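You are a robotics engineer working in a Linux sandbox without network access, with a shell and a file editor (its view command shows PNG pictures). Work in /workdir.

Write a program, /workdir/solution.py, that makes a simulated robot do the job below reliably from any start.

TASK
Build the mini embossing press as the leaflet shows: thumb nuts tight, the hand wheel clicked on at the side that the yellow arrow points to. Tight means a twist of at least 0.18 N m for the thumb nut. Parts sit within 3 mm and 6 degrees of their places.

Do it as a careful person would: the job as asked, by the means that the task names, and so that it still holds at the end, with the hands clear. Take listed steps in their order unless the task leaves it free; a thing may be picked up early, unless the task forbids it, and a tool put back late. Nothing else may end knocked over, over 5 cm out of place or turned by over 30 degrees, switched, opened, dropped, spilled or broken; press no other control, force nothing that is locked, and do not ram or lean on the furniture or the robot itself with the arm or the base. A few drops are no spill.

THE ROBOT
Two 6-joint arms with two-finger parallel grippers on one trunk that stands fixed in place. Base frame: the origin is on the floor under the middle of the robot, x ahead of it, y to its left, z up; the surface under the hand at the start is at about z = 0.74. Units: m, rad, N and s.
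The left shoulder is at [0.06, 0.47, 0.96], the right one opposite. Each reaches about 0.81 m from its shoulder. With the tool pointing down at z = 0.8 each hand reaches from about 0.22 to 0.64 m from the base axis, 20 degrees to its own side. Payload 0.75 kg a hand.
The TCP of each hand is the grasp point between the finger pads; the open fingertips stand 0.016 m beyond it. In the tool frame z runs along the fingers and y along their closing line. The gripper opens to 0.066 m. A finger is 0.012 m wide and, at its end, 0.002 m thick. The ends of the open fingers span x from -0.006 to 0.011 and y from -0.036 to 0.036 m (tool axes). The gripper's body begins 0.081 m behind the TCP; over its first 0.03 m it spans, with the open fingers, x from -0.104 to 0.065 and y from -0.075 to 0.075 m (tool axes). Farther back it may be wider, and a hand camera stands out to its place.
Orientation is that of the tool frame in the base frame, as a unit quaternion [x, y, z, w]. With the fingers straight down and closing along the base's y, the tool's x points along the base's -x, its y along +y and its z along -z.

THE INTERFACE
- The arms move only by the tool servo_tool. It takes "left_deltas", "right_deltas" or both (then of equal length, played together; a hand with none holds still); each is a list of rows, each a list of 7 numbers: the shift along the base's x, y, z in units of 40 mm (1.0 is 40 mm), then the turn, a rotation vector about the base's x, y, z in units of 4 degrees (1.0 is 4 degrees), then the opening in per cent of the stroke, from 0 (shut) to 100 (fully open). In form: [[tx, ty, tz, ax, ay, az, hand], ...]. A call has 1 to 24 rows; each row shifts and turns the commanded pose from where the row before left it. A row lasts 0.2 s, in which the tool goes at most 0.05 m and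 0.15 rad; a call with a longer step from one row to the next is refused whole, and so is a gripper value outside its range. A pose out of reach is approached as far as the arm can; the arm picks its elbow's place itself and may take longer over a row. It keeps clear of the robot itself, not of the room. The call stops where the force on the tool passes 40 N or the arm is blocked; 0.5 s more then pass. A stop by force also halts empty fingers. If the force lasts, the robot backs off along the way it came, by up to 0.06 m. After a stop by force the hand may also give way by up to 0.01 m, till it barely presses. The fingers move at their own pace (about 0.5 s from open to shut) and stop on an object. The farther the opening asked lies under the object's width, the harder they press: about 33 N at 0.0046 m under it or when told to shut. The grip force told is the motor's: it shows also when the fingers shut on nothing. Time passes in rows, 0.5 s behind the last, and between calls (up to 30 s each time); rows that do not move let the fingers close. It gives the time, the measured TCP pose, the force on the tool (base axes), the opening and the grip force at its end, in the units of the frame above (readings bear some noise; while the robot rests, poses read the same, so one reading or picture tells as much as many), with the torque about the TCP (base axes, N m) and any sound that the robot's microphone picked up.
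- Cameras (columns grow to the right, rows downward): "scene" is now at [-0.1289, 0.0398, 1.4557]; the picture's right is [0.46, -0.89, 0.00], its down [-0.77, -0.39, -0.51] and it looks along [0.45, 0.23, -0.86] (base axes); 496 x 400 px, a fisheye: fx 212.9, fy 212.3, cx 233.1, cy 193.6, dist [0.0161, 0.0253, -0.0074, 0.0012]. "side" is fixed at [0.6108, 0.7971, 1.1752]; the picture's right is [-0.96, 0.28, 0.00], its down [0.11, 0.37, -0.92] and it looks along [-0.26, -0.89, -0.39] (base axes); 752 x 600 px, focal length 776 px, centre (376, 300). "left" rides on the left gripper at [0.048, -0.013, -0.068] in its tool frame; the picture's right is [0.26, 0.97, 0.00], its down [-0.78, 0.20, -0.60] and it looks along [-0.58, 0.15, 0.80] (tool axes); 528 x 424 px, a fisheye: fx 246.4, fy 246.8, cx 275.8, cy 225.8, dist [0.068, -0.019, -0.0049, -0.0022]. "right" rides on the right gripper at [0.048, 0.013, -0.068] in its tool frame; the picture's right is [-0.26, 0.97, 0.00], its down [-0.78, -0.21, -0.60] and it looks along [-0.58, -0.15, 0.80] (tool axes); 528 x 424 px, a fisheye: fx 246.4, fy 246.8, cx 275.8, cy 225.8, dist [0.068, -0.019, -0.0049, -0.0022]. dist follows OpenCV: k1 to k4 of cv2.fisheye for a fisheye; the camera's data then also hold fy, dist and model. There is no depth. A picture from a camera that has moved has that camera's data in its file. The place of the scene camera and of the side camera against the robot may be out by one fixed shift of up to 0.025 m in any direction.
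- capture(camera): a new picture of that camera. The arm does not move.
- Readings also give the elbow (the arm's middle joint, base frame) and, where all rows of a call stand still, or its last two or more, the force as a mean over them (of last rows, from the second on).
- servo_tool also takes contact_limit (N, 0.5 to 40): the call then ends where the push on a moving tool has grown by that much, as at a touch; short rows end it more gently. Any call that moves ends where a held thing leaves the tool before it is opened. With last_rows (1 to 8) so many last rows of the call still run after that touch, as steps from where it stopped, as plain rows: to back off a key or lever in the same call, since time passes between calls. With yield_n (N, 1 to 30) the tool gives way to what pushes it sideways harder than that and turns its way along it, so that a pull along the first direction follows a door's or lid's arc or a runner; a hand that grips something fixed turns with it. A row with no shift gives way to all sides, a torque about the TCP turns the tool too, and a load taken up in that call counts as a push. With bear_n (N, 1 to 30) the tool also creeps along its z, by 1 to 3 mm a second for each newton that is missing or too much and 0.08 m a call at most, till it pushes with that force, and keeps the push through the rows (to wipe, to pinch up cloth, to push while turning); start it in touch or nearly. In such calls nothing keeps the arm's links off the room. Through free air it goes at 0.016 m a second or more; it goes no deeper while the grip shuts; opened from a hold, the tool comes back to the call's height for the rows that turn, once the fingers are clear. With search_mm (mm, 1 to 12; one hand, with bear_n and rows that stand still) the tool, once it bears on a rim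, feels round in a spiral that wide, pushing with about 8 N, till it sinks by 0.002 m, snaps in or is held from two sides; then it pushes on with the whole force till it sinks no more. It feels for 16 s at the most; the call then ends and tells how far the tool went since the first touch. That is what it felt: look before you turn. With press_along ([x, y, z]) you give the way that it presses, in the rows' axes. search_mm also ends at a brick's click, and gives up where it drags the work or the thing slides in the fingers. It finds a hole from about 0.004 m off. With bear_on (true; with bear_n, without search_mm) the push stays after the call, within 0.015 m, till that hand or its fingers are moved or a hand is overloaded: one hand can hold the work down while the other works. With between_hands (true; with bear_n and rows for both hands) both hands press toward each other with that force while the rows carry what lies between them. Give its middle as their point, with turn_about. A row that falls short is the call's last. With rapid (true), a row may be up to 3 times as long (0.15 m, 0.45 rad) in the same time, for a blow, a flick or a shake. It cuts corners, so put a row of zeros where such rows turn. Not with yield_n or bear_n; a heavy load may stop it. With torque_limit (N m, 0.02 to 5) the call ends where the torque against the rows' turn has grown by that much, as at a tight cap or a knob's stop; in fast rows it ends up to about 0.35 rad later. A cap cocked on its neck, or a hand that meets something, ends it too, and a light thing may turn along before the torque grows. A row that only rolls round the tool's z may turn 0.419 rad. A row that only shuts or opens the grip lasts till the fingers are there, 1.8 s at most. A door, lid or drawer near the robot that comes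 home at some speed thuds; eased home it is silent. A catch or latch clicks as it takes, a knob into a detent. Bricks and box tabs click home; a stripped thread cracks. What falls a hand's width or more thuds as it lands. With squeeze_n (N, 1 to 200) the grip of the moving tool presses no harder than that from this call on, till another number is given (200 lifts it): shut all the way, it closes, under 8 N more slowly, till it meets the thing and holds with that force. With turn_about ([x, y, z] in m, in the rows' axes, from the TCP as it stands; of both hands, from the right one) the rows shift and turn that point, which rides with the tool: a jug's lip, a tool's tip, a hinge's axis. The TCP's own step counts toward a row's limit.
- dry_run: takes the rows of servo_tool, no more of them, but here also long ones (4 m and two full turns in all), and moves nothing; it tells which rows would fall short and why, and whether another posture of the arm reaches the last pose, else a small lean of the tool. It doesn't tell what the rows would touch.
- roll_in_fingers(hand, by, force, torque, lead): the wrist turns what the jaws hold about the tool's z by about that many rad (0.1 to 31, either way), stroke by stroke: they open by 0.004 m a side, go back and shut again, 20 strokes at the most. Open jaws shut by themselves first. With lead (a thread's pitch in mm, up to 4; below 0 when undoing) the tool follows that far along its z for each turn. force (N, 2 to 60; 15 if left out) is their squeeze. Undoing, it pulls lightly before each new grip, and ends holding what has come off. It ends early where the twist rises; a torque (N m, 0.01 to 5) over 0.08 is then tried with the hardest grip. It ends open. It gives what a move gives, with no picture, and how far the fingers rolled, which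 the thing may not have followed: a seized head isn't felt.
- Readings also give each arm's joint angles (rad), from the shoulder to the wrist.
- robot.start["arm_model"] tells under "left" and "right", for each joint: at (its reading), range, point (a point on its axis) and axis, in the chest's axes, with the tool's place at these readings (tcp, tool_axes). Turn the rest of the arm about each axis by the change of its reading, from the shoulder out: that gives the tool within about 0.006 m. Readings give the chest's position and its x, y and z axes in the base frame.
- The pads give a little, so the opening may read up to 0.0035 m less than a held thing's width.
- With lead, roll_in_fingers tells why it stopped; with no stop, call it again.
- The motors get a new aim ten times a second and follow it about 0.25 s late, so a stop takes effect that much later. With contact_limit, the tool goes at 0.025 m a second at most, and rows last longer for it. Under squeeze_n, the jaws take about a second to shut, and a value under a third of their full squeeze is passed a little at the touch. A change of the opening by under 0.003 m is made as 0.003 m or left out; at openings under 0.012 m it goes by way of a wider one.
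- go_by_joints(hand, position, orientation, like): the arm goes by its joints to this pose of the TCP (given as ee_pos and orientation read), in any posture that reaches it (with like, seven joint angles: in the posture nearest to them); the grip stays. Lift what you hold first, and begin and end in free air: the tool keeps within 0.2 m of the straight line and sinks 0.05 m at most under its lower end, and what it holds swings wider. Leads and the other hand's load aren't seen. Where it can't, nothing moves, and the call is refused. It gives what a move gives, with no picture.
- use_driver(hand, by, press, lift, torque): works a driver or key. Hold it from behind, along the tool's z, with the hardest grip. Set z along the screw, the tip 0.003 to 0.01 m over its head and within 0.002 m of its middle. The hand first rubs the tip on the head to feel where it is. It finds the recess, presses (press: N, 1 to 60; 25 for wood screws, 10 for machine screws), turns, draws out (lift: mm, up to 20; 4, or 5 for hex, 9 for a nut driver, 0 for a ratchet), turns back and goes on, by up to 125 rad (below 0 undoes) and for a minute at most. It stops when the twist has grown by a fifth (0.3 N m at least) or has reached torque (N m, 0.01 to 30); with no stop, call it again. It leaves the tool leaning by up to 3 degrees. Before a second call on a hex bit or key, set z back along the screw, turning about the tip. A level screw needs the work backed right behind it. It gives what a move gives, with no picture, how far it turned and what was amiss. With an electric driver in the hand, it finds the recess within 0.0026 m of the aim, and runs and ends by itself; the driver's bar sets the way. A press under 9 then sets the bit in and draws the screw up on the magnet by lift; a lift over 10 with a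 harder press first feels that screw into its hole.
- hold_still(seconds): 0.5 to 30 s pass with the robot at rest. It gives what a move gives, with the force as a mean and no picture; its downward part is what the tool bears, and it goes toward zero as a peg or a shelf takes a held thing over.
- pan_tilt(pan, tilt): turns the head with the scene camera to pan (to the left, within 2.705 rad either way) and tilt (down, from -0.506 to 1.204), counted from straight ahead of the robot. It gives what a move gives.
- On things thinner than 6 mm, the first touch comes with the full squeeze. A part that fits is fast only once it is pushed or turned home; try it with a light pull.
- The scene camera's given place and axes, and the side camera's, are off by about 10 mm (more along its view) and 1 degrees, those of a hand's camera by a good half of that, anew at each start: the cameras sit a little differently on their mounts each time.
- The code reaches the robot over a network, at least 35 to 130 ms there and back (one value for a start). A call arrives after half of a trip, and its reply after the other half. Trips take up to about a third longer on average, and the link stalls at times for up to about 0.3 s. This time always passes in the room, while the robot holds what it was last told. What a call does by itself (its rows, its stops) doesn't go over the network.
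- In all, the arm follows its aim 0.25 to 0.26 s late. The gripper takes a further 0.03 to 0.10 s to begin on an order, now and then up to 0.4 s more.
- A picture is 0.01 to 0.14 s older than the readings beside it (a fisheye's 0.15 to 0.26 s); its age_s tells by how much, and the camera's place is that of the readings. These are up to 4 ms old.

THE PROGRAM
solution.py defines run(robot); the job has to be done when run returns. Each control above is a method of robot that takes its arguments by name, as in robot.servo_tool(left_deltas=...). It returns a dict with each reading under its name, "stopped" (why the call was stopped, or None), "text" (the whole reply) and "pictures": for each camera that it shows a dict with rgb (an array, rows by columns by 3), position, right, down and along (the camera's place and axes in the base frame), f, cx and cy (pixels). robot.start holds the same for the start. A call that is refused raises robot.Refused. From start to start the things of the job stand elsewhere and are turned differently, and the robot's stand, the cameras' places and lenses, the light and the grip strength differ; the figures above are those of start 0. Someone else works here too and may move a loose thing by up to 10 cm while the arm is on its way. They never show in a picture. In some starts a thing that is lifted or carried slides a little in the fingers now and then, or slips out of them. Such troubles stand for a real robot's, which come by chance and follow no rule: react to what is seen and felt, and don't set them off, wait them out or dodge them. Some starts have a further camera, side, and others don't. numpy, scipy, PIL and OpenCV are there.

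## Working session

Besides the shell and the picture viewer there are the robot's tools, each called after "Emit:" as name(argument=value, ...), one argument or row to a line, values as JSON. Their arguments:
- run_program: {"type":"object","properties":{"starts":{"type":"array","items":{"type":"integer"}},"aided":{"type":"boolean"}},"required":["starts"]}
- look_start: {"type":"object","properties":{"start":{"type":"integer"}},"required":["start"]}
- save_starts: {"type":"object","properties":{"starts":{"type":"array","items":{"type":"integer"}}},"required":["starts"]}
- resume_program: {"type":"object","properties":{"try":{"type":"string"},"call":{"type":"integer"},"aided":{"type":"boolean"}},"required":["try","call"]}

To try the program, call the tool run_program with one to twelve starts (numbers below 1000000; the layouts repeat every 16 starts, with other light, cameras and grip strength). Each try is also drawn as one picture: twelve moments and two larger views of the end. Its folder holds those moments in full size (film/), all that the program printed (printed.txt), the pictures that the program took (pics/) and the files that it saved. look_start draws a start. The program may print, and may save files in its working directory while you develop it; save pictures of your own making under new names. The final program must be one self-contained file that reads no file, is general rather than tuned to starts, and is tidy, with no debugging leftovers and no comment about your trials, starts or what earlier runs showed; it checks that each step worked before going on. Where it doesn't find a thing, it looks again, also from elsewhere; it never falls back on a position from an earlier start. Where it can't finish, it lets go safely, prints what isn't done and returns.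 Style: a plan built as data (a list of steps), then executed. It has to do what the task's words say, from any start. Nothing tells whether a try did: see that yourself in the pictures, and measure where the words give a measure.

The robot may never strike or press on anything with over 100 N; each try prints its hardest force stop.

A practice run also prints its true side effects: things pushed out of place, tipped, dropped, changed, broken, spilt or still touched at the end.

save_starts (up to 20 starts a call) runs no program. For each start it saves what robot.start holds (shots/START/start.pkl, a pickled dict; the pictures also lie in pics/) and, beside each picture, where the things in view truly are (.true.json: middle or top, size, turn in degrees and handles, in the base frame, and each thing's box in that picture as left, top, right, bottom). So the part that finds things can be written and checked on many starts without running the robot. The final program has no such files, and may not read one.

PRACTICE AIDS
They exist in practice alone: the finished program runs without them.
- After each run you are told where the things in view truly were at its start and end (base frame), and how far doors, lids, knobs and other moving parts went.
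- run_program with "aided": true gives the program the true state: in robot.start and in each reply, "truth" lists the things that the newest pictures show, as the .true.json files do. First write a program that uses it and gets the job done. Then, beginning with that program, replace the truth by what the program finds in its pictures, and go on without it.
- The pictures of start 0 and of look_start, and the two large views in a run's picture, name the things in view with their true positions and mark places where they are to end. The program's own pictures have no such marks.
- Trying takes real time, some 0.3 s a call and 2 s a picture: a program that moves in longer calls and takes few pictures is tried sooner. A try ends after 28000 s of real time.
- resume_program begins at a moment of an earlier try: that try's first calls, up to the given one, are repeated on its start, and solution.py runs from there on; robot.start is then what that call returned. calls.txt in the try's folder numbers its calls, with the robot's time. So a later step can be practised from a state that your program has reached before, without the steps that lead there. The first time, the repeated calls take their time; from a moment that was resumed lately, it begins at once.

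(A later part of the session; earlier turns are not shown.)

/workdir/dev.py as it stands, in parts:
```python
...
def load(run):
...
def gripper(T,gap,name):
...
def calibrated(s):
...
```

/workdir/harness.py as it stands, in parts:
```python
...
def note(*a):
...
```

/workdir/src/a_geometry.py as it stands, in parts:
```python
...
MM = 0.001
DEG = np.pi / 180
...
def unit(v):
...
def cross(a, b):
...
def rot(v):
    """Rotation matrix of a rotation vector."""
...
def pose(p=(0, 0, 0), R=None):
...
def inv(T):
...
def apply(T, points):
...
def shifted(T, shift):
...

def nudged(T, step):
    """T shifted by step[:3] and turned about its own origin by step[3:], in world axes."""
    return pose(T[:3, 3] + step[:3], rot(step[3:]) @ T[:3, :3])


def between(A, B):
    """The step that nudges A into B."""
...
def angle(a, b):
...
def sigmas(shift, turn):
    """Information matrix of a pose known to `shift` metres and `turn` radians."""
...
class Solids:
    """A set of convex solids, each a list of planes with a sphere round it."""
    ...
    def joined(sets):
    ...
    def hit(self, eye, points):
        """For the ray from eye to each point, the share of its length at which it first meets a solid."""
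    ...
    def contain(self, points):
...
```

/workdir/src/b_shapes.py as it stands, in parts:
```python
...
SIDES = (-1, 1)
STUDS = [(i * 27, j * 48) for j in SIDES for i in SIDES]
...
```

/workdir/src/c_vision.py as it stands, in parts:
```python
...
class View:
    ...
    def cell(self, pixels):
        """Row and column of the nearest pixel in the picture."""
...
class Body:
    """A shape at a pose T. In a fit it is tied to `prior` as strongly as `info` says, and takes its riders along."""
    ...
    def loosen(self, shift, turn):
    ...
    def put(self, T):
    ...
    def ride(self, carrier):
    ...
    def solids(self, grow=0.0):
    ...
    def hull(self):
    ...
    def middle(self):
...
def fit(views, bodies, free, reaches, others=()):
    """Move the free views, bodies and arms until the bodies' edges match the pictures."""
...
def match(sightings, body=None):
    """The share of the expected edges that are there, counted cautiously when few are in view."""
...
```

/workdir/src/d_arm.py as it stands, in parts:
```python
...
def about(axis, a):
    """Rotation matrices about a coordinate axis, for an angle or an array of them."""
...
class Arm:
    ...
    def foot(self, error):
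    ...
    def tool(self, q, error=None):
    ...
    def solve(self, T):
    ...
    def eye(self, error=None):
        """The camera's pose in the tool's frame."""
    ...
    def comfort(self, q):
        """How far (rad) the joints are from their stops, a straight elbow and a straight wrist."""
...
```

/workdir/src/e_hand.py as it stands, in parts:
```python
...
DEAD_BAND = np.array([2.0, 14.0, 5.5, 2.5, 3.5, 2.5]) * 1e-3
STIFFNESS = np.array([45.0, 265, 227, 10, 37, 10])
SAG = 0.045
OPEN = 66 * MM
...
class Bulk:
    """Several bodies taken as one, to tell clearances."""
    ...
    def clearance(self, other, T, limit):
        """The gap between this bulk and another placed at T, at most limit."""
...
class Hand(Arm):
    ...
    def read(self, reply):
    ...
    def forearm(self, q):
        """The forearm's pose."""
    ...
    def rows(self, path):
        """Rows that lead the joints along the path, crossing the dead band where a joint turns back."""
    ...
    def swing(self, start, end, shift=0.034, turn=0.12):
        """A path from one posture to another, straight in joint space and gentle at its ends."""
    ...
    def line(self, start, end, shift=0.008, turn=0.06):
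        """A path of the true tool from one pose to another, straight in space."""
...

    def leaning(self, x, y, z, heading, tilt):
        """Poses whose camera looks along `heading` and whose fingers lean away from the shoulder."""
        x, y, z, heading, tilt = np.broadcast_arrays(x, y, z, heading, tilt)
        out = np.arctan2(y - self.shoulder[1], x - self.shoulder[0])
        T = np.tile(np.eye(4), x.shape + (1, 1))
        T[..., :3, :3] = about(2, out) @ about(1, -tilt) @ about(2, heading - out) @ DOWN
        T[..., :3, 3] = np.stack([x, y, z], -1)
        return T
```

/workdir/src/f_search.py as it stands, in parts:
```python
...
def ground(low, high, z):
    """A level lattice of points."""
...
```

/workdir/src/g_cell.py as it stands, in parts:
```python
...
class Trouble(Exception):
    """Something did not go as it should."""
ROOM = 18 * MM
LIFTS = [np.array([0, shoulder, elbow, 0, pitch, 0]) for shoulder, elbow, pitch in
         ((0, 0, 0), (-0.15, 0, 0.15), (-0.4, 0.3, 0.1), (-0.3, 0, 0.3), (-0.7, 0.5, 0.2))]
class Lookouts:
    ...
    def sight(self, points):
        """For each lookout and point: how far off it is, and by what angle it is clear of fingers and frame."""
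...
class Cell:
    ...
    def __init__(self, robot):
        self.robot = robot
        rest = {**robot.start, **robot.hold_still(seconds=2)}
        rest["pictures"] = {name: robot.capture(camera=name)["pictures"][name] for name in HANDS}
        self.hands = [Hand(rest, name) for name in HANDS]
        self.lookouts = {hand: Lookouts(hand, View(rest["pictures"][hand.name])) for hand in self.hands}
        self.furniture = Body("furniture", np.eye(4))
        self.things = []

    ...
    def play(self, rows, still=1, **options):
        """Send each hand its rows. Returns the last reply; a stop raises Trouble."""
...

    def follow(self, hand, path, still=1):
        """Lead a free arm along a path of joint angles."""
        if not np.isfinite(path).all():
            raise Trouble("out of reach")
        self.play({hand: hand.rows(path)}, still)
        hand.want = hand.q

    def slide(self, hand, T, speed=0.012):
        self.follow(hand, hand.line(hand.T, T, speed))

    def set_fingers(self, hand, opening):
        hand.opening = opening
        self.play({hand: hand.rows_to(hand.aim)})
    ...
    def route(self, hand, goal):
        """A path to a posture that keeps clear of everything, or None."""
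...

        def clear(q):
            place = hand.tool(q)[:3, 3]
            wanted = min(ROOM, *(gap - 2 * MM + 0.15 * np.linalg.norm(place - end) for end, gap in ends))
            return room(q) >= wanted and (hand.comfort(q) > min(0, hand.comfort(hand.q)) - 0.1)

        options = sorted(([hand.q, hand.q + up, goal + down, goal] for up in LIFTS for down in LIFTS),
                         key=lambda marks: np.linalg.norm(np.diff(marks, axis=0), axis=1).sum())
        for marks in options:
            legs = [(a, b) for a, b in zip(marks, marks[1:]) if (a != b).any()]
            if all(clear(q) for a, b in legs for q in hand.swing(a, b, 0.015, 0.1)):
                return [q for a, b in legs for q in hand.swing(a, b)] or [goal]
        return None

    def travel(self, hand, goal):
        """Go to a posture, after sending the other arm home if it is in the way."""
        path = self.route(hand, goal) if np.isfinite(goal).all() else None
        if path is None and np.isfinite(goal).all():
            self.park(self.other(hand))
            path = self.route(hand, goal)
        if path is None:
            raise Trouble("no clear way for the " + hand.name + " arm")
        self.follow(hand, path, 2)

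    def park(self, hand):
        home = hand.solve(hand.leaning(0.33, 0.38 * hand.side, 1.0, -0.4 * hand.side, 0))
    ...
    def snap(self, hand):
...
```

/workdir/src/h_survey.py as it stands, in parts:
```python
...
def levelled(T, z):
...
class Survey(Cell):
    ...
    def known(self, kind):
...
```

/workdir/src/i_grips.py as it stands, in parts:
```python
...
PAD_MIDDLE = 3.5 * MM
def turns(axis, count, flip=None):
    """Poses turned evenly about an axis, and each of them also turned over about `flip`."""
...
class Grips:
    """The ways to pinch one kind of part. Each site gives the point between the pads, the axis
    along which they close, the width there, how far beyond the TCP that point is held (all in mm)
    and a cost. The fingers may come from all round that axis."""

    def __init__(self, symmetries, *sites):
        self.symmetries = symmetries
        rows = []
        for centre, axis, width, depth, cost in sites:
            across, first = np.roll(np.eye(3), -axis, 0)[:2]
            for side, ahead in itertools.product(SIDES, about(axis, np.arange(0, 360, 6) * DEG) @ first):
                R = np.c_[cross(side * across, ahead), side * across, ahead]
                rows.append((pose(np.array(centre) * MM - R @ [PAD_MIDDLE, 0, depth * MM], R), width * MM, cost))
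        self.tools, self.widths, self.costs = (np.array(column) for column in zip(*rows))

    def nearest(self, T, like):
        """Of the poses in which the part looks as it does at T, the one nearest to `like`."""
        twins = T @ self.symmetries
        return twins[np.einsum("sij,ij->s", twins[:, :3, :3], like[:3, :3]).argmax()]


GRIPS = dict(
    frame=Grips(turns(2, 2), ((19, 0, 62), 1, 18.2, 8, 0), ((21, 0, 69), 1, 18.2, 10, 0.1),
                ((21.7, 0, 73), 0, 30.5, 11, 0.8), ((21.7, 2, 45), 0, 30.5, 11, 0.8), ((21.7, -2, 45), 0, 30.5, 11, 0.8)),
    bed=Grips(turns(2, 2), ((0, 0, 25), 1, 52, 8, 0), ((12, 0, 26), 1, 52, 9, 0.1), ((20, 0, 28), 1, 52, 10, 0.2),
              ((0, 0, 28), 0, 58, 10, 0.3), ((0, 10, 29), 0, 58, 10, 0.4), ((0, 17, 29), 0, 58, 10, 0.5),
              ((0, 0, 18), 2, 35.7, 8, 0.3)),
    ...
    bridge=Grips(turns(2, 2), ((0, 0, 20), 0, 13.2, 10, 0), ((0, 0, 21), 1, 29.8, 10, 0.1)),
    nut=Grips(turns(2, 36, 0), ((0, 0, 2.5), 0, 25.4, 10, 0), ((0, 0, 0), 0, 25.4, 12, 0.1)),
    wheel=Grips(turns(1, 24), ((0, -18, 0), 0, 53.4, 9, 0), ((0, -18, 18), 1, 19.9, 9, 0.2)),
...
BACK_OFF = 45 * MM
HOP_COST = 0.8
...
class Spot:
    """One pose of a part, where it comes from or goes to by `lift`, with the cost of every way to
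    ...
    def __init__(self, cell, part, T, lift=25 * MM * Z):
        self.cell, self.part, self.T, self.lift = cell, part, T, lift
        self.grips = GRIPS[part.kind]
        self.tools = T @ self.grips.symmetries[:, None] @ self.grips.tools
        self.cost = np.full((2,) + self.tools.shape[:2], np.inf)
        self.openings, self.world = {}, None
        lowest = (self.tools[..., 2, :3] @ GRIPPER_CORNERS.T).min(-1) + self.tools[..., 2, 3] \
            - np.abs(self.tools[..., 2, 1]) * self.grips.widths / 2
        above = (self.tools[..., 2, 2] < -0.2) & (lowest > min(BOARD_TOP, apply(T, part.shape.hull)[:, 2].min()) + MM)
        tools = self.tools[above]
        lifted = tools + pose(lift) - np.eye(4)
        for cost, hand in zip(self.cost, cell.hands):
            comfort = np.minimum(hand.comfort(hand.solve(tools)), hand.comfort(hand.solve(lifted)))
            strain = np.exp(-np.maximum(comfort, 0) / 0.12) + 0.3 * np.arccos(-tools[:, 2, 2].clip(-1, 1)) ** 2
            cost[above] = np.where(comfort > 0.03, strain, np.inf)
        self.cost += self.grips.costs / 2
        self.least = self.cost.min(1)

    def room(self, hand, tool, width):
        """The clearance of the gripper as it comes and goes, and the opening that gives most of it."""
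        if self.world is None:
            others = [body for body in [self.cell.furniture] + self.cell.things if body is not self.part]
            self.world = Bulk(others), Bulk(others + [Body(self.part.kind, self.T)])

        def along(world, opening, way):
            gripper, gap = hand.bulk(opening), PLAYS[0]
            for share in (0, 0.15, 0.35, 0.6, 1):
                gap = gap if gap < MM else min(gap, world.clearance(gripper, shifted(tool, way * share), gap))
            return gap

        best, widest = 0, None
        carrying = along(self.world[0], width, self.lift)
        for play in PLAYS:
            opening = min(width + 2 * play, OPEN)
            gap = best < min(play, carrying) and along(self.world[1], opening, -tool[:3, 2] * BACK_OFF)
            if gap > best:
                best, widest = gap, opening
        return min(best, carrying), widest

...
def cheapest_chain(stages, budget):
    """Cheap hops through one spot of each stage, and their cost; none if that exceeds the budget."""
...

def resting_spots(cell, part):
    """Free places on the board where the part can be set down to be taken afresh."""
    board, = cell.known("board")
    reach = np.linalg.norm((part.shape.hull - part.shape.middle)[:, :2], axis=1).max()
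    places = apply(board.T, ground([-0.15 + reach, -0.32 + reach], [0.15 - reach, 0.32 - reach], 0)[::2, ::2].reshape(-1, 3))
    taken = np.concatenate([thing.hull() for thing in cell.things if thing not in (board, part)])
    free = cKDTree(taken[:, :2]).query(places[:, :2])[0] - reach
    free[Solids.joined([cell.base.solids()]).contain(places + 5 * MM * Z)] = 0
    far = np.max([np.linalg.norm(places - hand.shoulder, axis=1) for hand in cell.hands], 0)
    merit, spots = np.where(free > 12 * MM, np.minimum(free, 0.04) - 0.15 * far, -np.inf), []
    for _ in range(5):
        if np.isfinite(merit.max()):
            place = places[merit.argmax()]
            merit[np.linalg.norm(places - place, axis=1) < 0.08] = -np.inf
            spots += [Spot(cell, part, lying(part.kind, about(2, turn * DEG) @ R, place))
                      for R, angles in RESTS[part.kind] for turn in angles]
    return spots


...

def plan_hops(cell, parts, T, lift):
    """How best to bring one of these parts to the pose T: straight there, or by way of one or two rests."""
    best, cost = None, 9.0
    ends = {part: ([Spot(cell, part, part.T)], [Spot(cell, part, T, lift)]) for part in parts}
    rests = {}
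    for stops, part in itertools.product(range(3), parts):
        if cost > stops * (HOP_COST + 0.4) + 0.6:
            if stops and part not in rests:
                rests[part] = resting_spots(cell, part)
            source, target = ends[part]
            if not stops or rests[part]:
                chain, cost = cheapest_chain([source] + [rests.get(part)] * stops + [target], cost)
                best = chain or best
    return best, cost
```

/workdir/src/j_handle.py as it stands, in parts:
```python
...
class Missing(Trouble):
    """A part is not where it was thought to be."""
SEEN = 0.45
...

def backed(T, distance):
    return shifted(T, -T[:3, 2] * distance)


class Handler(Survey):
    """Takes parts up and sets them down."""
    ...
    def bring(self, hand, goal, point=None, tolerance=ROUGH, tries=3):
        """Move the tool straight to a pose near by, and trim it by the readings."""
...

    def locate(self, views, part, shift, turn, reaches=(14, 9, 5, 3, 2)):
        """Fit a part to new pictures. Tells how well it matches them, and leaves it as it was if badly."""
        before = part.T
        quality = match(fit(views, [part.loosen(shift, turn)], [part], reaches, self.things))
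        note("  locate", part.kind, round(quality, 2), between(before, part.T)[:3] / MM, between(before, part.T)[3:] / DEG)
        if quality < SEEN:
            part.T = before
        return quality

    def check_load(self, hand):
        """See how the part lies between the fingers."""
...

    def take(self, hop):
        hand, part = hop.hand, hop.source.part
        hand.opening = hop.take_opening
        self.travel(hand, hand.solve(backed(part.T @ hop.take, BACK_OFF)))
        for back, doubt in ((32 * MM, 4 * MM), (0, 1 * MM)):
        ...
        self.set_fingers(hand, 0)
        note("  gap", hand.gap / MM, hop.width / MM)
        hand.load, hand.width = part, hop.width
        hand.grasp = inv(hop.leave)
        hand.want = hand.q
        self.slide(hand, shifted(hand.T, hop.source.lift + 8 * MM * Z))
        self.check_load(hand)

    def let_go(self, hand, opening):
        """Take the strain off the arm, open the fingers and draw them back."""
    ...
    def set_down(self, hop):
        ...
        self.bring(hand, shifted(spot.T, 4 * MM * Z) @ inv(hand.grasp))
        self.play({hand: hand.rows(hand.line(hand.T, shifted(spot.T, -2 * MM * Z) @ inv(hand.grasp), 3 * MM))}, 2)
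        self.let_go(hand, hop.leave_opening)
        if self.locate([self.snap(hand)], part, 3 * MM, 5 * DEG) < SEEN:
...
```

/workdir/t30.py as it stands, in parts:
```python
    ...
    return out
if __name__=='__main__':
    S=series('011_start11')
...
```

View /workdir/v/a.png

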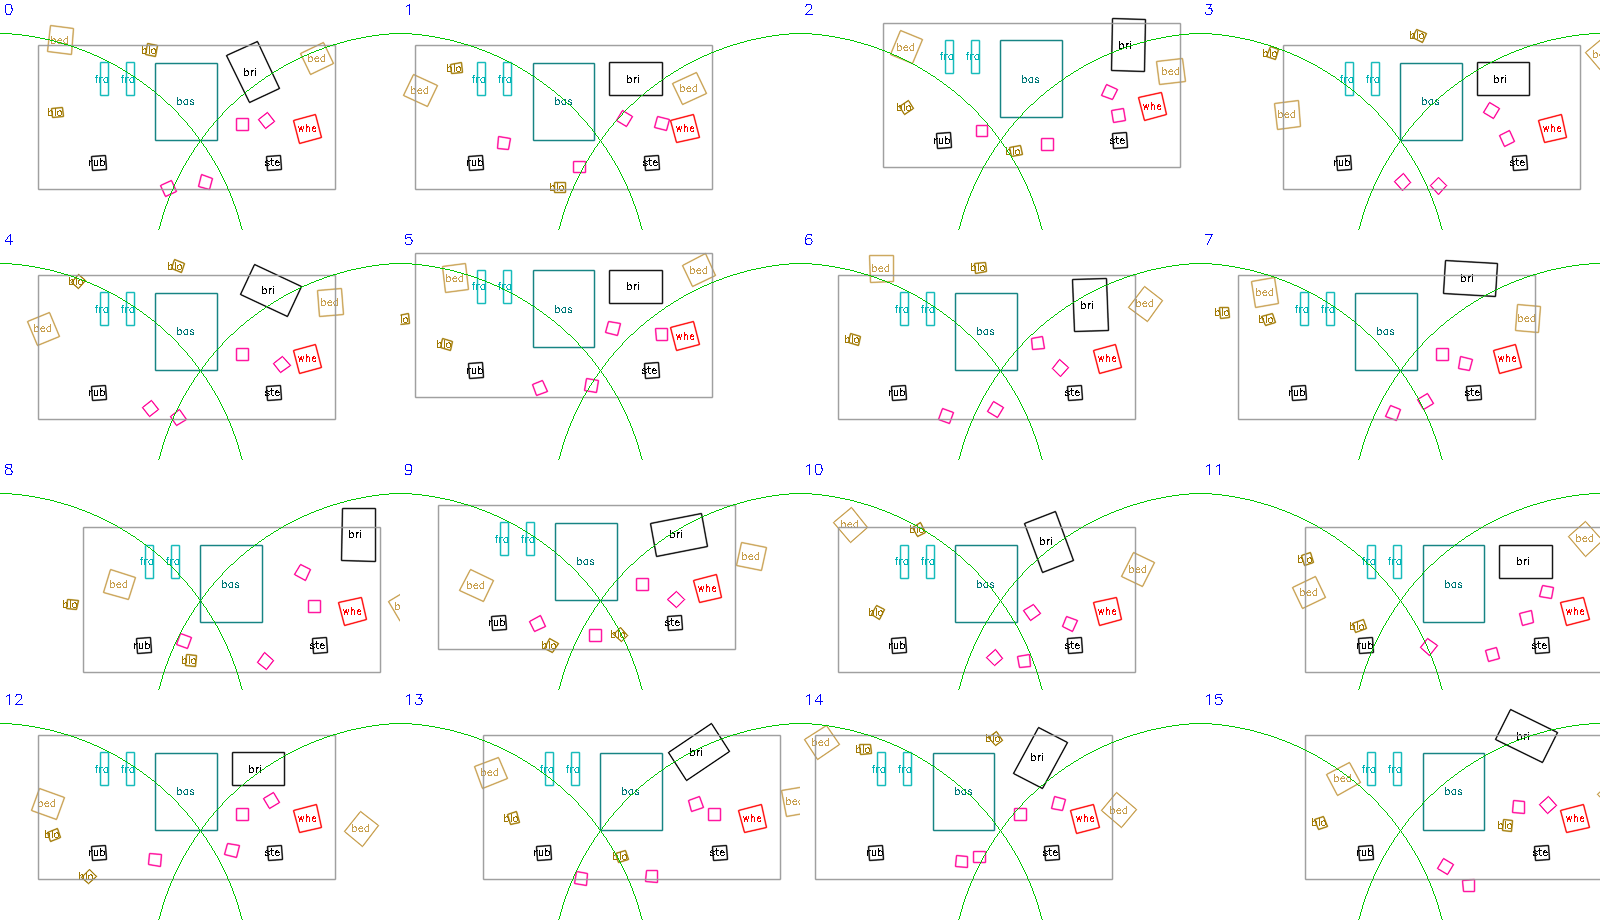

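```bash
cd /workdir; python - <<'E'
import re
def sub(f,a,b,n=1):
    s=open(f).read(); assert s.count(a)>=1,(f,a); open(f,'w').write(s.replace(a,b) if n==0 else s.replace(a,b,n))
# routing
sub('src/g_cell.py','''        def clear(q):
            place = hand.tool(q)[:3, 3]
            wanted = min(ROOM, *(gap - 2 * MM + 0.15 * np.linalg.norm(place - end) for end, gap in ends))
            return room(q) >= wanted and (hand.comfort(q) > min(0, hand.comfort(hand.q)) - 0.1)

        options = sorted(([hand.q, hand.q + up, goal + down, goal] for up in LIFTS for down in LIFTS),
                         key=lambda marks: np.linalg.norm(np.diff(marks, axis=0), axis=1).sum())
        for marks in options:
            legs = [(a, b) for a, b in zip(marks, marks[1:]) if (a != b).any()]
            if all(clear(q) for a, b in legs for q in hand.swing(a, b, 0.015, 0.1)):
                return [q for a, b in legs for q in hand.swing(a, b)] or [goal]
        return None
''','''        def clear(q):
            place = hand.tool(q)[:3, 3]
            wanted = min(ROOM, *(gap - 2 * MM + 0.15 * np.linalg.norm((place - end)[:2]) for end, gap in ends))
            return room(q) >= wanted and (hand.comfort(q) > min(0, hand.comfort(hand.q)) - 0.1)

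        @functools.lru_cache(None)
        def passable(a, b):
            return all(clear(q) for q in hand.swing(np.array(a), np.array(b), 0.015, 0.1))

        def exits(q):
            T = hand.tool(q)
            firsts = [q] + [hand.solve(U) for U in (shifted(T, 0.05 * Z), shifted(T, 0.09 * Z), backed(T, 0.06))]
            return [[q, first, first + up] for first in firsts if np.isfinite(first).all() for up in LIFTS]

        def length(marks):
            legs = np.linalg.norm(np.diff(marks, axis=0), axis=1)
            return legs.sum() + 0.1 * np.count_nonzero(legs)

        for marks in sorted((out + back[::-1] for out in exits(hand.q) for back in exits(goal)), key=length):
            legs = [(a, b) for a, b in zip(marks, marks[1:]) if (a != b).any()]
            if all(passable(tuple(a), tuple(b)) for a, b in sorted(legs, key=lambda leg: length(leg))):
                return [q for a, b in legs for q in hand.swing(a, b)] or [goal]
        return None
''')
sub('src/j_handle.py','''def backed(T, distance):
    return shifted(T, -T[:3, 2] * distance)


''','')
sub('src/a_geometry.py','''def nudged(T, step):''','''def backed(T, distance):
    return shifted(T, -T[:3, 2] * distance)


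def nudged(T, step):''')
# grips
sub('src/i_grips.py','''    and a cost. The fingers may come from all round that axis."""

    def __init__(self, symmetries, *sites):''','''    and a cost. The fingers may come from all round that axis."""

    def __init__(self, symmetries, *sites, middle=PAD_MIDDLE):''')
sub('src/i_grips.py','R @ [PAD_MIDDLE, 0, depth * MM]','R @ [middle, 0, depth * MM]')
sub('src/i_grips.py','nut=Grips(turns(2, 36, 0), ((0, 0, 2.5), 0, 25.4, 10, 0), ((0, 0, 0), 0, 25.4, 12, 0.1)),','nut=Grips(turns(2, 18, 0), ((0, 0, 0), 0, 25.4, 12, 0), middle=0),')
sub('src/i_grips.py','''    def room(self, hand, tool, width):''','''    def charge(self, extra):
        """Add to the cost of each way."""
        self.cost += extra
        self.least = self.cost.min(1)
        return self

    def room(self, hand, tool, width):''')
sub('src/i_grips.py','''        self.cost += self.grips.costs / 2
        self.least = self.cost.min(1)
''','''        self.charge(self.grips.costs / 2)
''')
sub('src/i_grips.py','''def resting_spots(cell, part):
    """Free places on the board where the part can be set down to be taken afresh."""''','''def resting_spots(cell, part, kept_free=()):
    """Free places on the board where the part can be set down to be taken afresh."""''')
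sub('src/i_grips.py','''    taken = np.concatenate([thing.hull() for thing in cell.things if thing not in (board, part)])
    free = cKDTree(taken[:, :2]).query(places[:, :2])[0] - reach
    free[Solids.joined([cell.base.solids()]).contain(places + 5 * MM * Z)] = 0
''','''    others = [thing for thing in [*cell.things, *kept_free] if thing not in (board, part)]
    free = cKDTree(np.concatenate([thing.hull() for thing in others])[:, :2]).query(places[:, :2])[0] - reach
    for thing in others:
        free[thing.solids().contain(places + 5 * MM * Z)] = 0
''')
s=open('src/i_grips.py').read(); i=s.index('def plan_hops')
s=s[:i]+'''def plan_hops(cell, targets):
    """How best to bring a part to one of these spots: straight there, or by way of one or two rests."""
    best, cost = None, 9.0
    ends = {}
    for spot in targets:
        ends.setdefault(spot.part, ([Spot(cell, spot.part, spot.part.T)], []))[1].append(spot)
    rests = {}
    for stops, part in itertools.product(range(3), ends):
        if cost > stops * (HOP_COST + 0.4) + 0.6:
            if stops and part not in rests:
                rests[part] = resting_spots(cell, part)
            source, target = ends[part]
            if not stops or rests[part]:
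                chain, cost = cheapest_chain([source] + [rests.get(part)] * stops + [target], cost)
                best = chain or best
    return best, cost
'''
open('src/i_grips.py','w').write(s)
sub('src/e_hand.py','''    def leaning(self''','''    def swoop(self, start, end):
        """A path by way of one pose to another. Every joint is drawn back at the first,
        so that friction holds them all alike at the second."""
        first, last = self.solve(start), self.solve(end)
        recoil = np.sign(last - first + 5e-4) * RECOIL
        return self.line(self.tool(self.want), start, 12 * MM) \\
            + [first - recoil * share for share in (1, 1, 0.6, 0.25)] + self.line(start, end, 3 * MM)

    def leaning(self''')
sub('src/e_hand.py','STIFFNESS =','RECOIL = np.array([10.0, 6, 9, 21, 9, 19]) * 1e-3\nSTIFFNESS =')
sub('src/j_handle.py','''    def take(self, hop):
        hand, part = hop.hand, hop.source.part
''','''    def pinch(self, hop):
        """Close the fingers on a part, correcting the way to it by pictures."""
        hand, part = hop.hand, hop.source.part
''')
sub('src/j_handle.py','''        hand.load, hand.width = part, hop.width
        hand.grasp = inv(hop.leave)
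        hand.want = hand.q
''','''        hand.want = hand.q

    def take(self, hop):
        hand = hop.hand
        self.pinch(hop)
        hand.load, hand.width, hand.grasp = hop.source.part, hop.width, inv(hop.leave)
''')
sub('src/j_handle.py','''    def locate(self''','''    def lean(self, hand, goal, speed, still=2):
        """Lead the tool straight to a pose that it may not get to, keeping count of the strain."""
        self.lead(hand, hand.line(hand.tool(hand.want), goal, speed), still)

    def locate(self''')
sub('src/j_handle.py','''        self.play({hand: hand.rows(hand.line(hand.T, shifted(spot.T, -2 * MM * Z) @ inv(hand.grasp), 3 * MM))}, 2)
''','''        self.lean(hand, shifted(spot.T, -2 * MM * Z) @ inv(hand.grasp), 3 * MM)
''')
sub('src/g_cell.py','''    def follow(self, hand, path, still=1):
        """Lead a free arm along a path of joint angles."""
        if not np.isfinite(path).all():
            raise Trouble("out of reach")
        self.play({hand: hand.rows(path)}, still)
        hand.want = hand.q
''','''    def lead(self, hand, path, still=1):
        """Lead an arm along a path of joint angles."""
        if not np.isfinite(path).all():
            raise Trouble("out of reach")
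        return self.play({hand: hand.rows(path)}, still)

    def follow(self, hand, path, still=1):
        """The same for a free arm, which has no strain in it wherever it ends."""
        self.lead(hand, path, still)
        hand.want = hand.q
''')
E
cat > src/k_fit.py <<'E'
# ---------------------------------------------------------------- fitting parts into the press

HOVER = 14 * MM
SKIM = 2.5 * MM


class Fitter(Handler):
    """Lines a held part up with its seat, with both hand cameras, and slides it home."""

    def seat(self, step, height=0.0):
        """The pose of a step's part, this far out from its seat."""
        return self.base.T @ pose(np.array(step.place) * MM + step.out * height)

    def outward(self, step):
        return self.base.T[:3, :3] @ step.out

    def tool_for(self, hand, step, height):
        return self.seat(step, height) @ inv(hand.grasp)

    def offset(self, part, step):
        """How far a part is from its seat: shift and turn, in the press's axes."""
        return between(inv(self.base.T) @ self.seat(step), inv(self.base.T) @ part.T)

    def height(self, part, step):
        return self.offset(part, step)[:3] @ step.out

    def post_observer(self, hand, part, tools):
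        """Bring the other hand's camera to where it sees a part, clear of this hand at these tool poses."""
        other, lookouts = self.other(hand), self.lookouts[self.other(hand)]
        swept = Bulk([body for T in tools for body in hand.gripper(T, OPEN)]
                     + [Body("forearm", hand.forearm(q)) for q in map(hand.solve, tools) if np.isfinite(q).all()])
        hiders = Solids.joined([body.solids() for body in hand.gripper(tools[0], hand.gap) + self.base.riders])
        distance, margin = lookouts.sight(np.array([part.middle(), self.base.T[:3, 3]]))
        sights = unit(part.middle() - lookouts.cameras[:, :3, 3])
        across = np.linalg.norm(cross(sights, unit(part.middle() - (tools[0] @ hand.eye())[:3, 3])), axis=1)
        merit = np.clip(margin[:, 0] / 0.25, 0, 1) * np.clip(0.3 + margin[:, 1] / 0.3, 0, 1) * across / distance[:, 0]
        shortlist = np.argsort(-merit)[:800:4]
        shown = [(hiders.hit(lookouts.cameras[k, :3, 3], part.hull()[::4]) > 1).mean() for k in shortlist]
        for k in shortlist[np.argsort(-merit[shortlist] * shown)]:
            q = lookouts.q[k]
            arm = Bulk(other.gripper(other.tool(q), OPEN) + [Body("forearm", other.forearm(q))])
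            if swept.clearance(arm, np.eye(4), 0.03) >= 0.03:
                other.opening = OPEN
                path = self.route(other, q)
                if path:
                    self.follow(other, path, 2)
                    note("  observer", round(distance[k, 0], 3), round(across[k], 2), margin[k])
                    return other
        self.park(other)
        return None

    def measure(self, hand, part, observer, reaches=(6, 4, 3, 2)):
        """Fit the press and a part to the hands' pictures, as the working hand has them."""
        views = [self.snap(arm) for arm in (hand, observer) if arm]
        views[-1].info = sigmas(2 * MM, 0.5 * DEG)
        press = [self.base] + self.base.riders
        before = part.T, self.base.T
        self.base.loosen(2 * MM, 0.7 * DEG)
        part.loosen(1.5 * MM, 2 * DEG)
        sightings = fit(views, press + [part], [self.base, part] + views[1:], reaches, self.things)
        note("  measure", np.array([match([s for s in sightings if s.view is v], b) for v in views for b in (self.base, part)]), between(before[0], part.T)[:3] / MM, between(before[0], part.T)[3:] / DEG, between(before[1], self.base.T)[:3] / MM)
        if hand.load:
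            hand.grasp = inv(hand.T) @ part.T
        if match(sightings, part) < SEEN:
            raise Missing("the " + part.kind + " is not where it should be")

    def astray(self, part, step):
        """By what share of the play the part's leading points would miss their guides."""
        tips = np.array(step.tips) * MM
        miss = apply(inv(self.seat(step)) @ part.T, tips) - tips
        return np.linalg.norm(miss - np.outer(miss @ step.out, step.out), axis=1).max() / (step.play * MM)

    def line_up(self, hand, step, aside):
        """Swoop down to just over the mouth until the readings say that the part will go in."""
        goal = shifted(self.tool_for(hand, step, step.travel * MM + SKIM), aside)
        for attempt in range(8):
            self.lead(hand, hand.swoop(shifted(goal, self.outward(step) * 9 * MM), goal), 2)
            miss = self.astray(Body(step.kind, shifted(hand.load.T, -aside)), step)
            note("   swoop", round(miss, 2), self.offset(hand.load, step)[:3] / MM, self.offset(hand.load, step)[3:] / DEG)
            if miss < 0.55 + 0.1 * attempt and abs(self.height(hand.load, step) - step.travel * MM - SKIM) < 2 * MM:
                hand.want = hand.q
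                return
            hand.want = hand.q + (hand.want - hand.q) * (0.35 if attempt else 0)

    def advance(self, hand, step, height, speed):
        """Lead the part to this height over its seat. Tells how far it has stayed short of that."""
        self.lean(hand, self.tool_for(hand, step, height), speed)
        note("  advance", round(height / MM, 1), self.offset(hand.load, step)[:3] / MM, self.offset(hand.load, step)[3:] / DEG)
        return self.height(hand.load, step) - height

    def dip(self, hand, step, depth):
        """Go straight on by this much. Tells whether the part has followed."""
        start = self.height(hand.load, step)
        self.lean(hand, shifted(hand.tool(hand.want), -self.outward(step) * depth), 2.5 * MM)
        note("   dip", self.offset(hand.load, step)[:3] / MM, self.offset(hand.load, step)[3:] / DEG)
        return start - self.height(hand.load, step) > depth - 3 * MM

    def enter(self, hand, step, observer):
        """Peck at the mouth, each time a little elsewhere, until the part is on its guides."""
        mouth, out = step.travel * MM, self.outward(step)
        for attempt in range(24):
            aside = rot(out * 2.4 * attempt) @ self.base.T[:3, 0] * step.play * MM * min(attempt // 2 * 0.2, 1.2)
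            self.line_up(hand, step, aside)
            if self.dip(hand, step, self.height(hand.load, step) - mouth + 5.5 * MM) \
                    and (not step.ledge or self.dip(hand, step, step.ledge * MM + 1 * MM)):
                self.measure(hand, hand.load, observer)
                note("  entered", attempt, self.offset(hand.load, step)[:3] / MM, self.offset(hand.load, step)[3:] / DEG)
                if self.height(hand.load, step) < mouth - step.ledge * MM - 2 * MM:
                    return
            self.advance(hand, step, mouth + 6 * MM, 4 * MM)
            self.measure(hand, hand.load, observer)
        raise Trouble("the " + step.kind + " does not go in")

    def hover(self, hand, step, rolls=(0,)):
        """Bring the held part before its seat, and measure it there. Returns the hand that looks on, if any."""
        part, mouth = hand.load, step.travel * MM
        self.travel(hand, hand.solve(self.tool_for(hand, step, mouth + HOVER)))
        self.check_load(hand)
        tools = [self.tool_for(hand, step, height) @ pose(R=about(2, roll)) for height in (mouth + HOVER, 0) for roll in rolls]
        observer = self.post_observer(hand, Body(step.kind, self.seat(step, mouth)), tools + [backed(tools[-1], BACK_OFF)])
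        self.measure(hand, part, observer, (12, 8, 5, 3, 2))
        self.bring(hand, self.tool_for(hand, step, mouth + 7 * MM), tries=1)
        self.measure(hand, part, observer)
        return observer

    def slide_home(self, hop, step):
        hand, part = hop.hand, hop.source.part
        observer = self.hover(hand, step)
        self.enter(hand, step, observer)
        start, end = self.height(part, step), step.drop * MM
        for height in np.linspace(start, end, int(abs(start - end) / 0.02) + 2)[1:]:
            if self.advance(hand, step, height, 5 * MM) > 8 * MM:
                raise Trouble("the " + step.kind + " sticks")
        self.let_go(hand, hop.leave_opening)
        part.T = self.seat(step)
        self.measure(hand, part, observer, (10, 6, 4, 3, 2))
        note("  seated", self.offset(part, step)[:3] / MM, self.offset(part, step)[3:] / DEG)
        part.ride(self.base)
E
cat > src/l_press.py <<'E'
# ---------------------------------------------------------------- moving the press, and fastening

UPRIGHT_REACH = 0.56
PLATE = np.array([86, 68]) * MM


class Mechanic(Fitter):

    def loose(self, *kinds):
        return [thing for thing in self.things if thing.kind in (kinds or GRIPS) and not thing.carrier]

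    def best_stand(self):
        """The shift that best brings all studs within reach of an upright hand, and the parts in its way."""
        board, = self.known("board")
        shifts = ground([-0.18, -0.18], [0.03, 0.18], 0)[1::2, 1::2].reshape(-1, 3)
        studs = apply(self.base.T, np.c_[STUDS, np.zeros(4)] * MM) + shifts[:, None]
        spans = np.array([np.linalg.norm((studs - hand.foot(hand.error)[:3] @ np.r_[hand.shoulder, 1])[..., :2], axis=-1)
                          for hand in self.hands])
        cost = 6 * np.maximum(spans.min(0).max(1) - UPRIGHT_REACH, 0) + 0.5 * spans.mean(2).max(0) \
            + 0.3 * np.linalg.norm(shifts, axis=1) + 0.04 * shifts.any(1)
        corners = apply(self.base.T, np.array([(i * PLATE[0], j * PLATE[1], 0) for i in SIDES for j in SIDES]))
        cost[(np.abs(apply(inv(board.T), corners + shifts[:, None])[..., :2]) > [0.16, 0.33]).any((1, 2))] += 1
        way = (np.linspace(0, 1, 8)[:, None, None] * shifts @ self.base.T[:3, :3])[..., None, :2]
        blocks = {}
        for thing in self.loose() + self.known("cradles"):
            gaps = (np.abs(apply(inv(self.base.T), thing.hull()[::3])[:, :2] - way) - PLATE).max(-1).min(-1)
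            blocks[thing] = gaps.min(0) < np.minimum(gaps[0] - 2 * MM, 20 * MM)
            cost += blocks[thing] * dict(nut=0.04, block=0.06, bed=0.08).get(thing.kind, 1)
        best = cost.argmin()
        return shifts[best], [thing for thing, blocked in blocks.items() if blocked[best]]

    def hold_on(self, shift):
        """The best way to grip the press by a side frame, for a move by this much."""
        hop, cost = None, 9.0
        for frame in self.base.riders:
            if frame.kind == "frame":
                spot = Spot(self, frame, frame.T, 0 * Z).charge(Spot(self, frame, shifted(frame.T, shift), 0 * Z).cost)
                spot.charge(2.0 * (spot.grips.costs > 0.5))
                chain, cost = cheapest_chain([[spot], [spot]], cost + 3)
                hop = min(hop or chain, chain or hop, key=lambda hops: hops[0].cost) if hop or chain else None
        if not hop:
            raise Trouble("no way to grip the press")
        return hop[0]

    def find_press(self, hand, doubt):
        """Fit the press to a new picture."""
        before = self.base.T
        sightings = fit([self.snap(hand)], [self.base] + self.base.riders, [self.base.loosen(doubt, 2 * DEG)],
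                        (14, 9, 5, 3, 2), self.things)
        note("  press", round(match(sightings), 2), between(before, self.base.T)[:3] / MM, between(before, self.base.T)[3:] / DEG)
        if match(sightings) < SEEN:
            self.base.put(before)
            raise Missing("the press is not where it was")

    def draw_near(self, step):
        """Slide the press towards the arms, after clearing its way."""
        for _ in range(6):
            shift, blockers = self.best_stand()
            note("DRAW", shift, [b.kind for b in blockers], round(self.robot.t), len(self.robot.log))
            if not blockers:
                break
            ghosts = [Body("base", shifted(self.base.T, shift * share)) for share in (0.5, 1)]
            hops, _ = plan_hops(self, resting_spots(self, blockers[0], ghosts))
            self.take(hops[0])
            self.set_down(hops[0])
        if np.linalg.norm(shift) < 5 * MM:
            return
        hop = self.hold_on(shift)
        hand, frame = hop.hand, hop.source.part
        frame.ride(None)
        self.pinch(hop)
        frame.ride(self.base)
        start, grasp = hand.T, inv(hand.T) @ self.base.T
        for _ in range(5):
            left = (start[:3, 3] + shift - hand.T[:3, 3]) * [1, 1, 0]
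            note("  drag", left / MM, between(hand.T, hand.tool(hand.want))[:3] / MM, between(start, hand.T)[3:] / DEG)
            if np.linalg.norm(left) < 4 * MM:
                break
            self.lean(hand, shifted(hand.tool(hand.want), left * 0.8), 6 * MM)
        self.base.put(levelled(hand.T @ grasp, self.base.T[2, 3]))
        self.let_go(hand, hop.take_opening)
        self.find_press(hand, 5 * MM)
E
cat > src/m_plan.py <<'E'
# ---------------------------------------------------------------- the plan

# A step names what to do and with which part. Then, in mm and in the press's frame: the part's seat, the length
# of its way in, the height from which it may slide home by itself, its leading points, the play they have
# at the mouth, how much farther in a second mouth lies, and the direction in which the part would come out.
Step = collections.namedtuple("Step", "action kind place travel drop tips play ledge out",
                              defaults=[None] * 6 + [0, Z])
FRAME_TIPS, ROLLER_TIPS = [(-27, 0, 0), (27, 0, 0)], [(0, -38, 0), (0, 38, 0)]

PLAN = [
    *(Step("slide_home", "frame", (0, y, 0), 95.3, 0, FRAME_TIPS, 1.1) for y in (-48, 48)),
    Step("draw_near", "base"),
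    Step("slide_home", "rubber", (0, 0, 20), 63.5, 2, ROLLER_TIPS, 1.2),
    *(Step("slide_home", "bed", (x, 0, 0), 16, 3, [(-16, 0, 0), (16, 0, 0)], 1.1) for x in (49, -49)),
    *(Step("slide_home", "block", (0, y, 38.2), 52, 8, [(0, -10, -10), (0, 10, -10)], 0.7, 4) for y in (-48, 48)),
    Step("slide_home", "steel", (0, 0, 56.4), 27.1, 0, ROLLER_TIPS, 1.2),
    Step("slide_home", "bridge", (0, 0, 80), 15.5, 0, [(x, y, 0) for x, y in STUDS], 1.1),
]


class Builder(Mechanic):

    def targets(self, step):
        lift = self.outward(step) * ((step.travel - step.drop) * MM + HOVER)
        return [Spot(self, part, self.seat(step, step.drop * MM), lift) for part in self.loose(step.kind)]

    def perform(self, step):
        if step.place is None:
            return getattr(self, step.action)(step)
        while True:
            hops, cost = plan_hops(self, self.targets(step))
            note("STEP", step.kind, step.place, [hop.hand.name for hop in hops or []], round(cost, 2), round(self.robot.t), len(self.robot.log))
            if not hops:
                raise Trouble("no way to bring the " + step.kind + " to its place")
            self.take(hops[0])
            if len(hops) == 1:
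                return getattr(self, step.action)(hops[0], step)
            self.set_down(hops[0])
E
cat > t27.py <<'E'
from dev import *
def cell_of(s):
    st,H,V,B=calibrated(s); c=Builder.__new__(Builder); c.hands=list(H.values()); c.furniture=Body('furniture',np.eye(4)); c.things=B
    if not c.known('cradles'): c.things.append(Body('cradles',c.known('board')[0].T))
    c.base=c.known('base')[0]
    return c
tl=lambda U:int(angle(U[:3,2],-Z)/DEG)
def show(ch,cost): return 'NONE' if not ch else '+'.join(f"{h.hand.name[0]}{tl(h.source.T@h.take)}>{tl(h.target.T@h.leave)}" for h in ch)+f' {cost:.1f}'
if __name__=='__main__':
  for s in map(int,sys.argv[1:]):
    c=cell_of(s); out=[]
    for step in PLAN:
        t=time.time()
        if step.action=='draw_near':
            for _ in range(5):
                sh,bl=c.best_stand()
                if not bl: break
                ch,cost=plan_hops(c,resting_spots(c,bl[0],[Body('base',shifted(c.base.T,sh*k)) for k in (.5,1)])); out.append('clear '+bl[0].kind+' '+show(ch,cost))
                if not ch: break
                bl[0].T=ch[-1].target.T
            h=c.hold_on(sh); c.base.put(shifted(c.base.T,sh)); out.append(f'DRAW{np.round(sh[:2]*1000).astype(int)}'+show([h],h.cost)+f' [{time.time()-t:.0f}s]'); continue
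        if not c.loose(step.kind): continue
        ch,cost=plan_hops(c,c.targets(step))
        out.append(step.kind[:3]+':'+show(ch,cost)+(f' [{time.time()-t:.0f}s]' if time.time()-t>8 else ''))
        b=ch[0].source.part if ch else c.loose(step.kind)[0]; b.T=c.seat(step); b.ride(c.base)
    print(s,c.base.T[:2,3],'|'.join(out),flush=True)
E
export OMP_NUM_THREADS=1; (python t27.py 0 2 3 4 5 6 > o1.txt 2>&1 &  python t27.py 7 8 11 13 14 15 > o2.txt 2>&1; wait); cat o1.txt o2.txt
```

```text
0 [0.38 0.01] fra:l36>36 0.5|fra:l12>12 0.2|clear nut l4>0 0.8|clear nut r2>0 1.2|DRAW[-104  -16]l12>12 0.3 [4s]|rub:l3>0 1.2|bed:l12>24+l6>6 2.5 [11s]|bed:r6>6 0.3|blo:l17>18 1.1|blo:l24>24+l0>0 2.4|ste:r1>10 1.4|bri:r7>11 1.5
2 [ 0.43 -0.11] fra:l30>30+r30>30 1.7|fra:l48>48 0.8|clear block r12>12 0.1|clear nut r21>18 1.4|DRAW[-104  -40]r12>12 0.3 [5s]|rub:l5>20+r37>37+r23>12 5.6 [47s]|bed:r1>0 0.4|bed:l13>12+r48>48 2.2|blo:r18>18 1.4|blo:l42>42 1.5|ste:r0>0 0.7|bri:r23>0 0.6
3 [ 0.38 -0.09] fra:l30>30+r6>6 1.3|fra:l42>42 0.6|clear nut l4>6 1.4|clear nut r8>12 1.2|DRAW[-104  -16]r6>6 0.3 [5s]|rub:l4>10+r20>6 3.2 [23s]|bed:r6>5 0.3|bed:l28>30 0.7|blo:l7>12+l42>48+r12>11 7.5 [16s]|blo:NONE|ste:r1>0 1.6|bri:r0>6 0.6
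4 [ 0.39 -0.  ] fra:l36>36 0.5|fra:l12>12 0.2|clear nut l4>0 0.8|clear nut r9>6 1.0|clear nut r0>0 1.0|clear nut r0>0 1.0|clear nut r0>0 1.0|DRAW[-96 -32]l12>12 0.3 [8s]|rub:l0>10 0.8|bed:NONE [15s]|bed:r12>12 0.3|blo:l32>30 1.2|blo:l44>48 2.7|ste:r1>10 1.5|bri:r30>54 1.3
5 [0.43 0.13] fra:l30>30 0.4|fra:l18>18 0.2|clear nut l3>6 2.8|clear nut l8>6 3.3|DRAW[-104   48]l6>6 0.3 [34s]|rub:NONE [9s]|bed:l7>5 0.4|bed:r20>18+l6>6 2.4|blo:l1>0 0.9|blo:l56>30+l0>0 2.7|ste:NONE|bri:NONE
6 [ 0.38 -0.  ] fra:l36>36 0.5|fra:l12>12 0.2|clear nut l2>0 1.4|clear nut r10>12 1.4|DRAW[-104  -32]l12>12 0.3 [5s]|rub:l4>0 2.9 [10s]|bed:NONE [16s]|bed:r7>6 0.2|blo:l23>24 1.2|blo:NONE|ste:NONE|bri:r7>6 0.7
7 [0.38 0.08] fra:l36>36 0.5|fra:l12>12 0.2|clear nut l2>0 1.3|DRAW[-104   48]l6>6 0.3 [2s]|rub:l3>0 1.1|bed:l7>5 0.3|bed:r18>18 0.7|blo:l1>0 0.9|blo:l40>48 2.1 [9s]|ste:r1>40 2.4|bri:r28>66 1.4
8 [ 0.39 -0.09] fra:r42>42 0.9|fra:l30>30 0.3|DRAW[-48 -16]r0>0 0.3 [1s]|rub:l12>32 1.7 [13s]|bed:r6>5 0.3|bed:l29>30 0.7|blo:r1>0 1.0|blo:l52>36+r6>5 2.7|ste:r1>0 0.5|bri:r5>0 0.4
11 [ 0.42 -0.12] fra:r24>24 0.4|fra:l48>48 0.8|DRAW[-16   0]r0>0 0.3 [1s]|rub:r2>0 1.1|bed:r5>5 0.3|bed:l0>0+r6>6 1.1|blo:r30>30 1.3|blo:l42>42 1.7|ste:r1>0 0.5|bri:r0>0 0.4
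13 [ 0.38 -0.08] fra:l18>18+r6>6 1.2|fra:l42>42 0.5|clear block r7>6 0.2|clear block l6>6 0.1|clear nut r2>6 1.8|clear nut l6>6 1.1|DRAW[-104   -8]r6>6 0.3 [8s]|rub:l6>21 2.3 [18s]|bed:r5>5 0.3|bed:l18>18 0.5|blo:l29>30+r30>30 2.4 [18s]|blo:l18>18 1.1|ste:r0>0 1.9|bri:r4>6 0.7
14 [0.48 0.18] fra:l24>24 0.3|fra:l6>6 0.2|DRAW[ -8 104]l6>6 0.3 [1s]|rub:l1>0 0.6|bed:l2>0 0.4|bed:r6>6+l12>12 1.2|blo:l1>0 0.9|blo:l43>42 1.9|ste:r4>20+l18>17 3.5|bri:r29>36+l18>18 3.6
15 [ 0.44 -0.13] fra:r30>30 0.6|fra:l60>60 1.5|DRAW[-48  -8]r6>6 0.3 [1s]|rub:r6>21 2.3 [20s]|bed:r12>5 0.3|bed:l7>6+r6>6 1.2|blo:r1>0 0.9|blo:l5>6+r0>0 1.8|ste:r1>0 2.1|bri:r27>48 1.2
```

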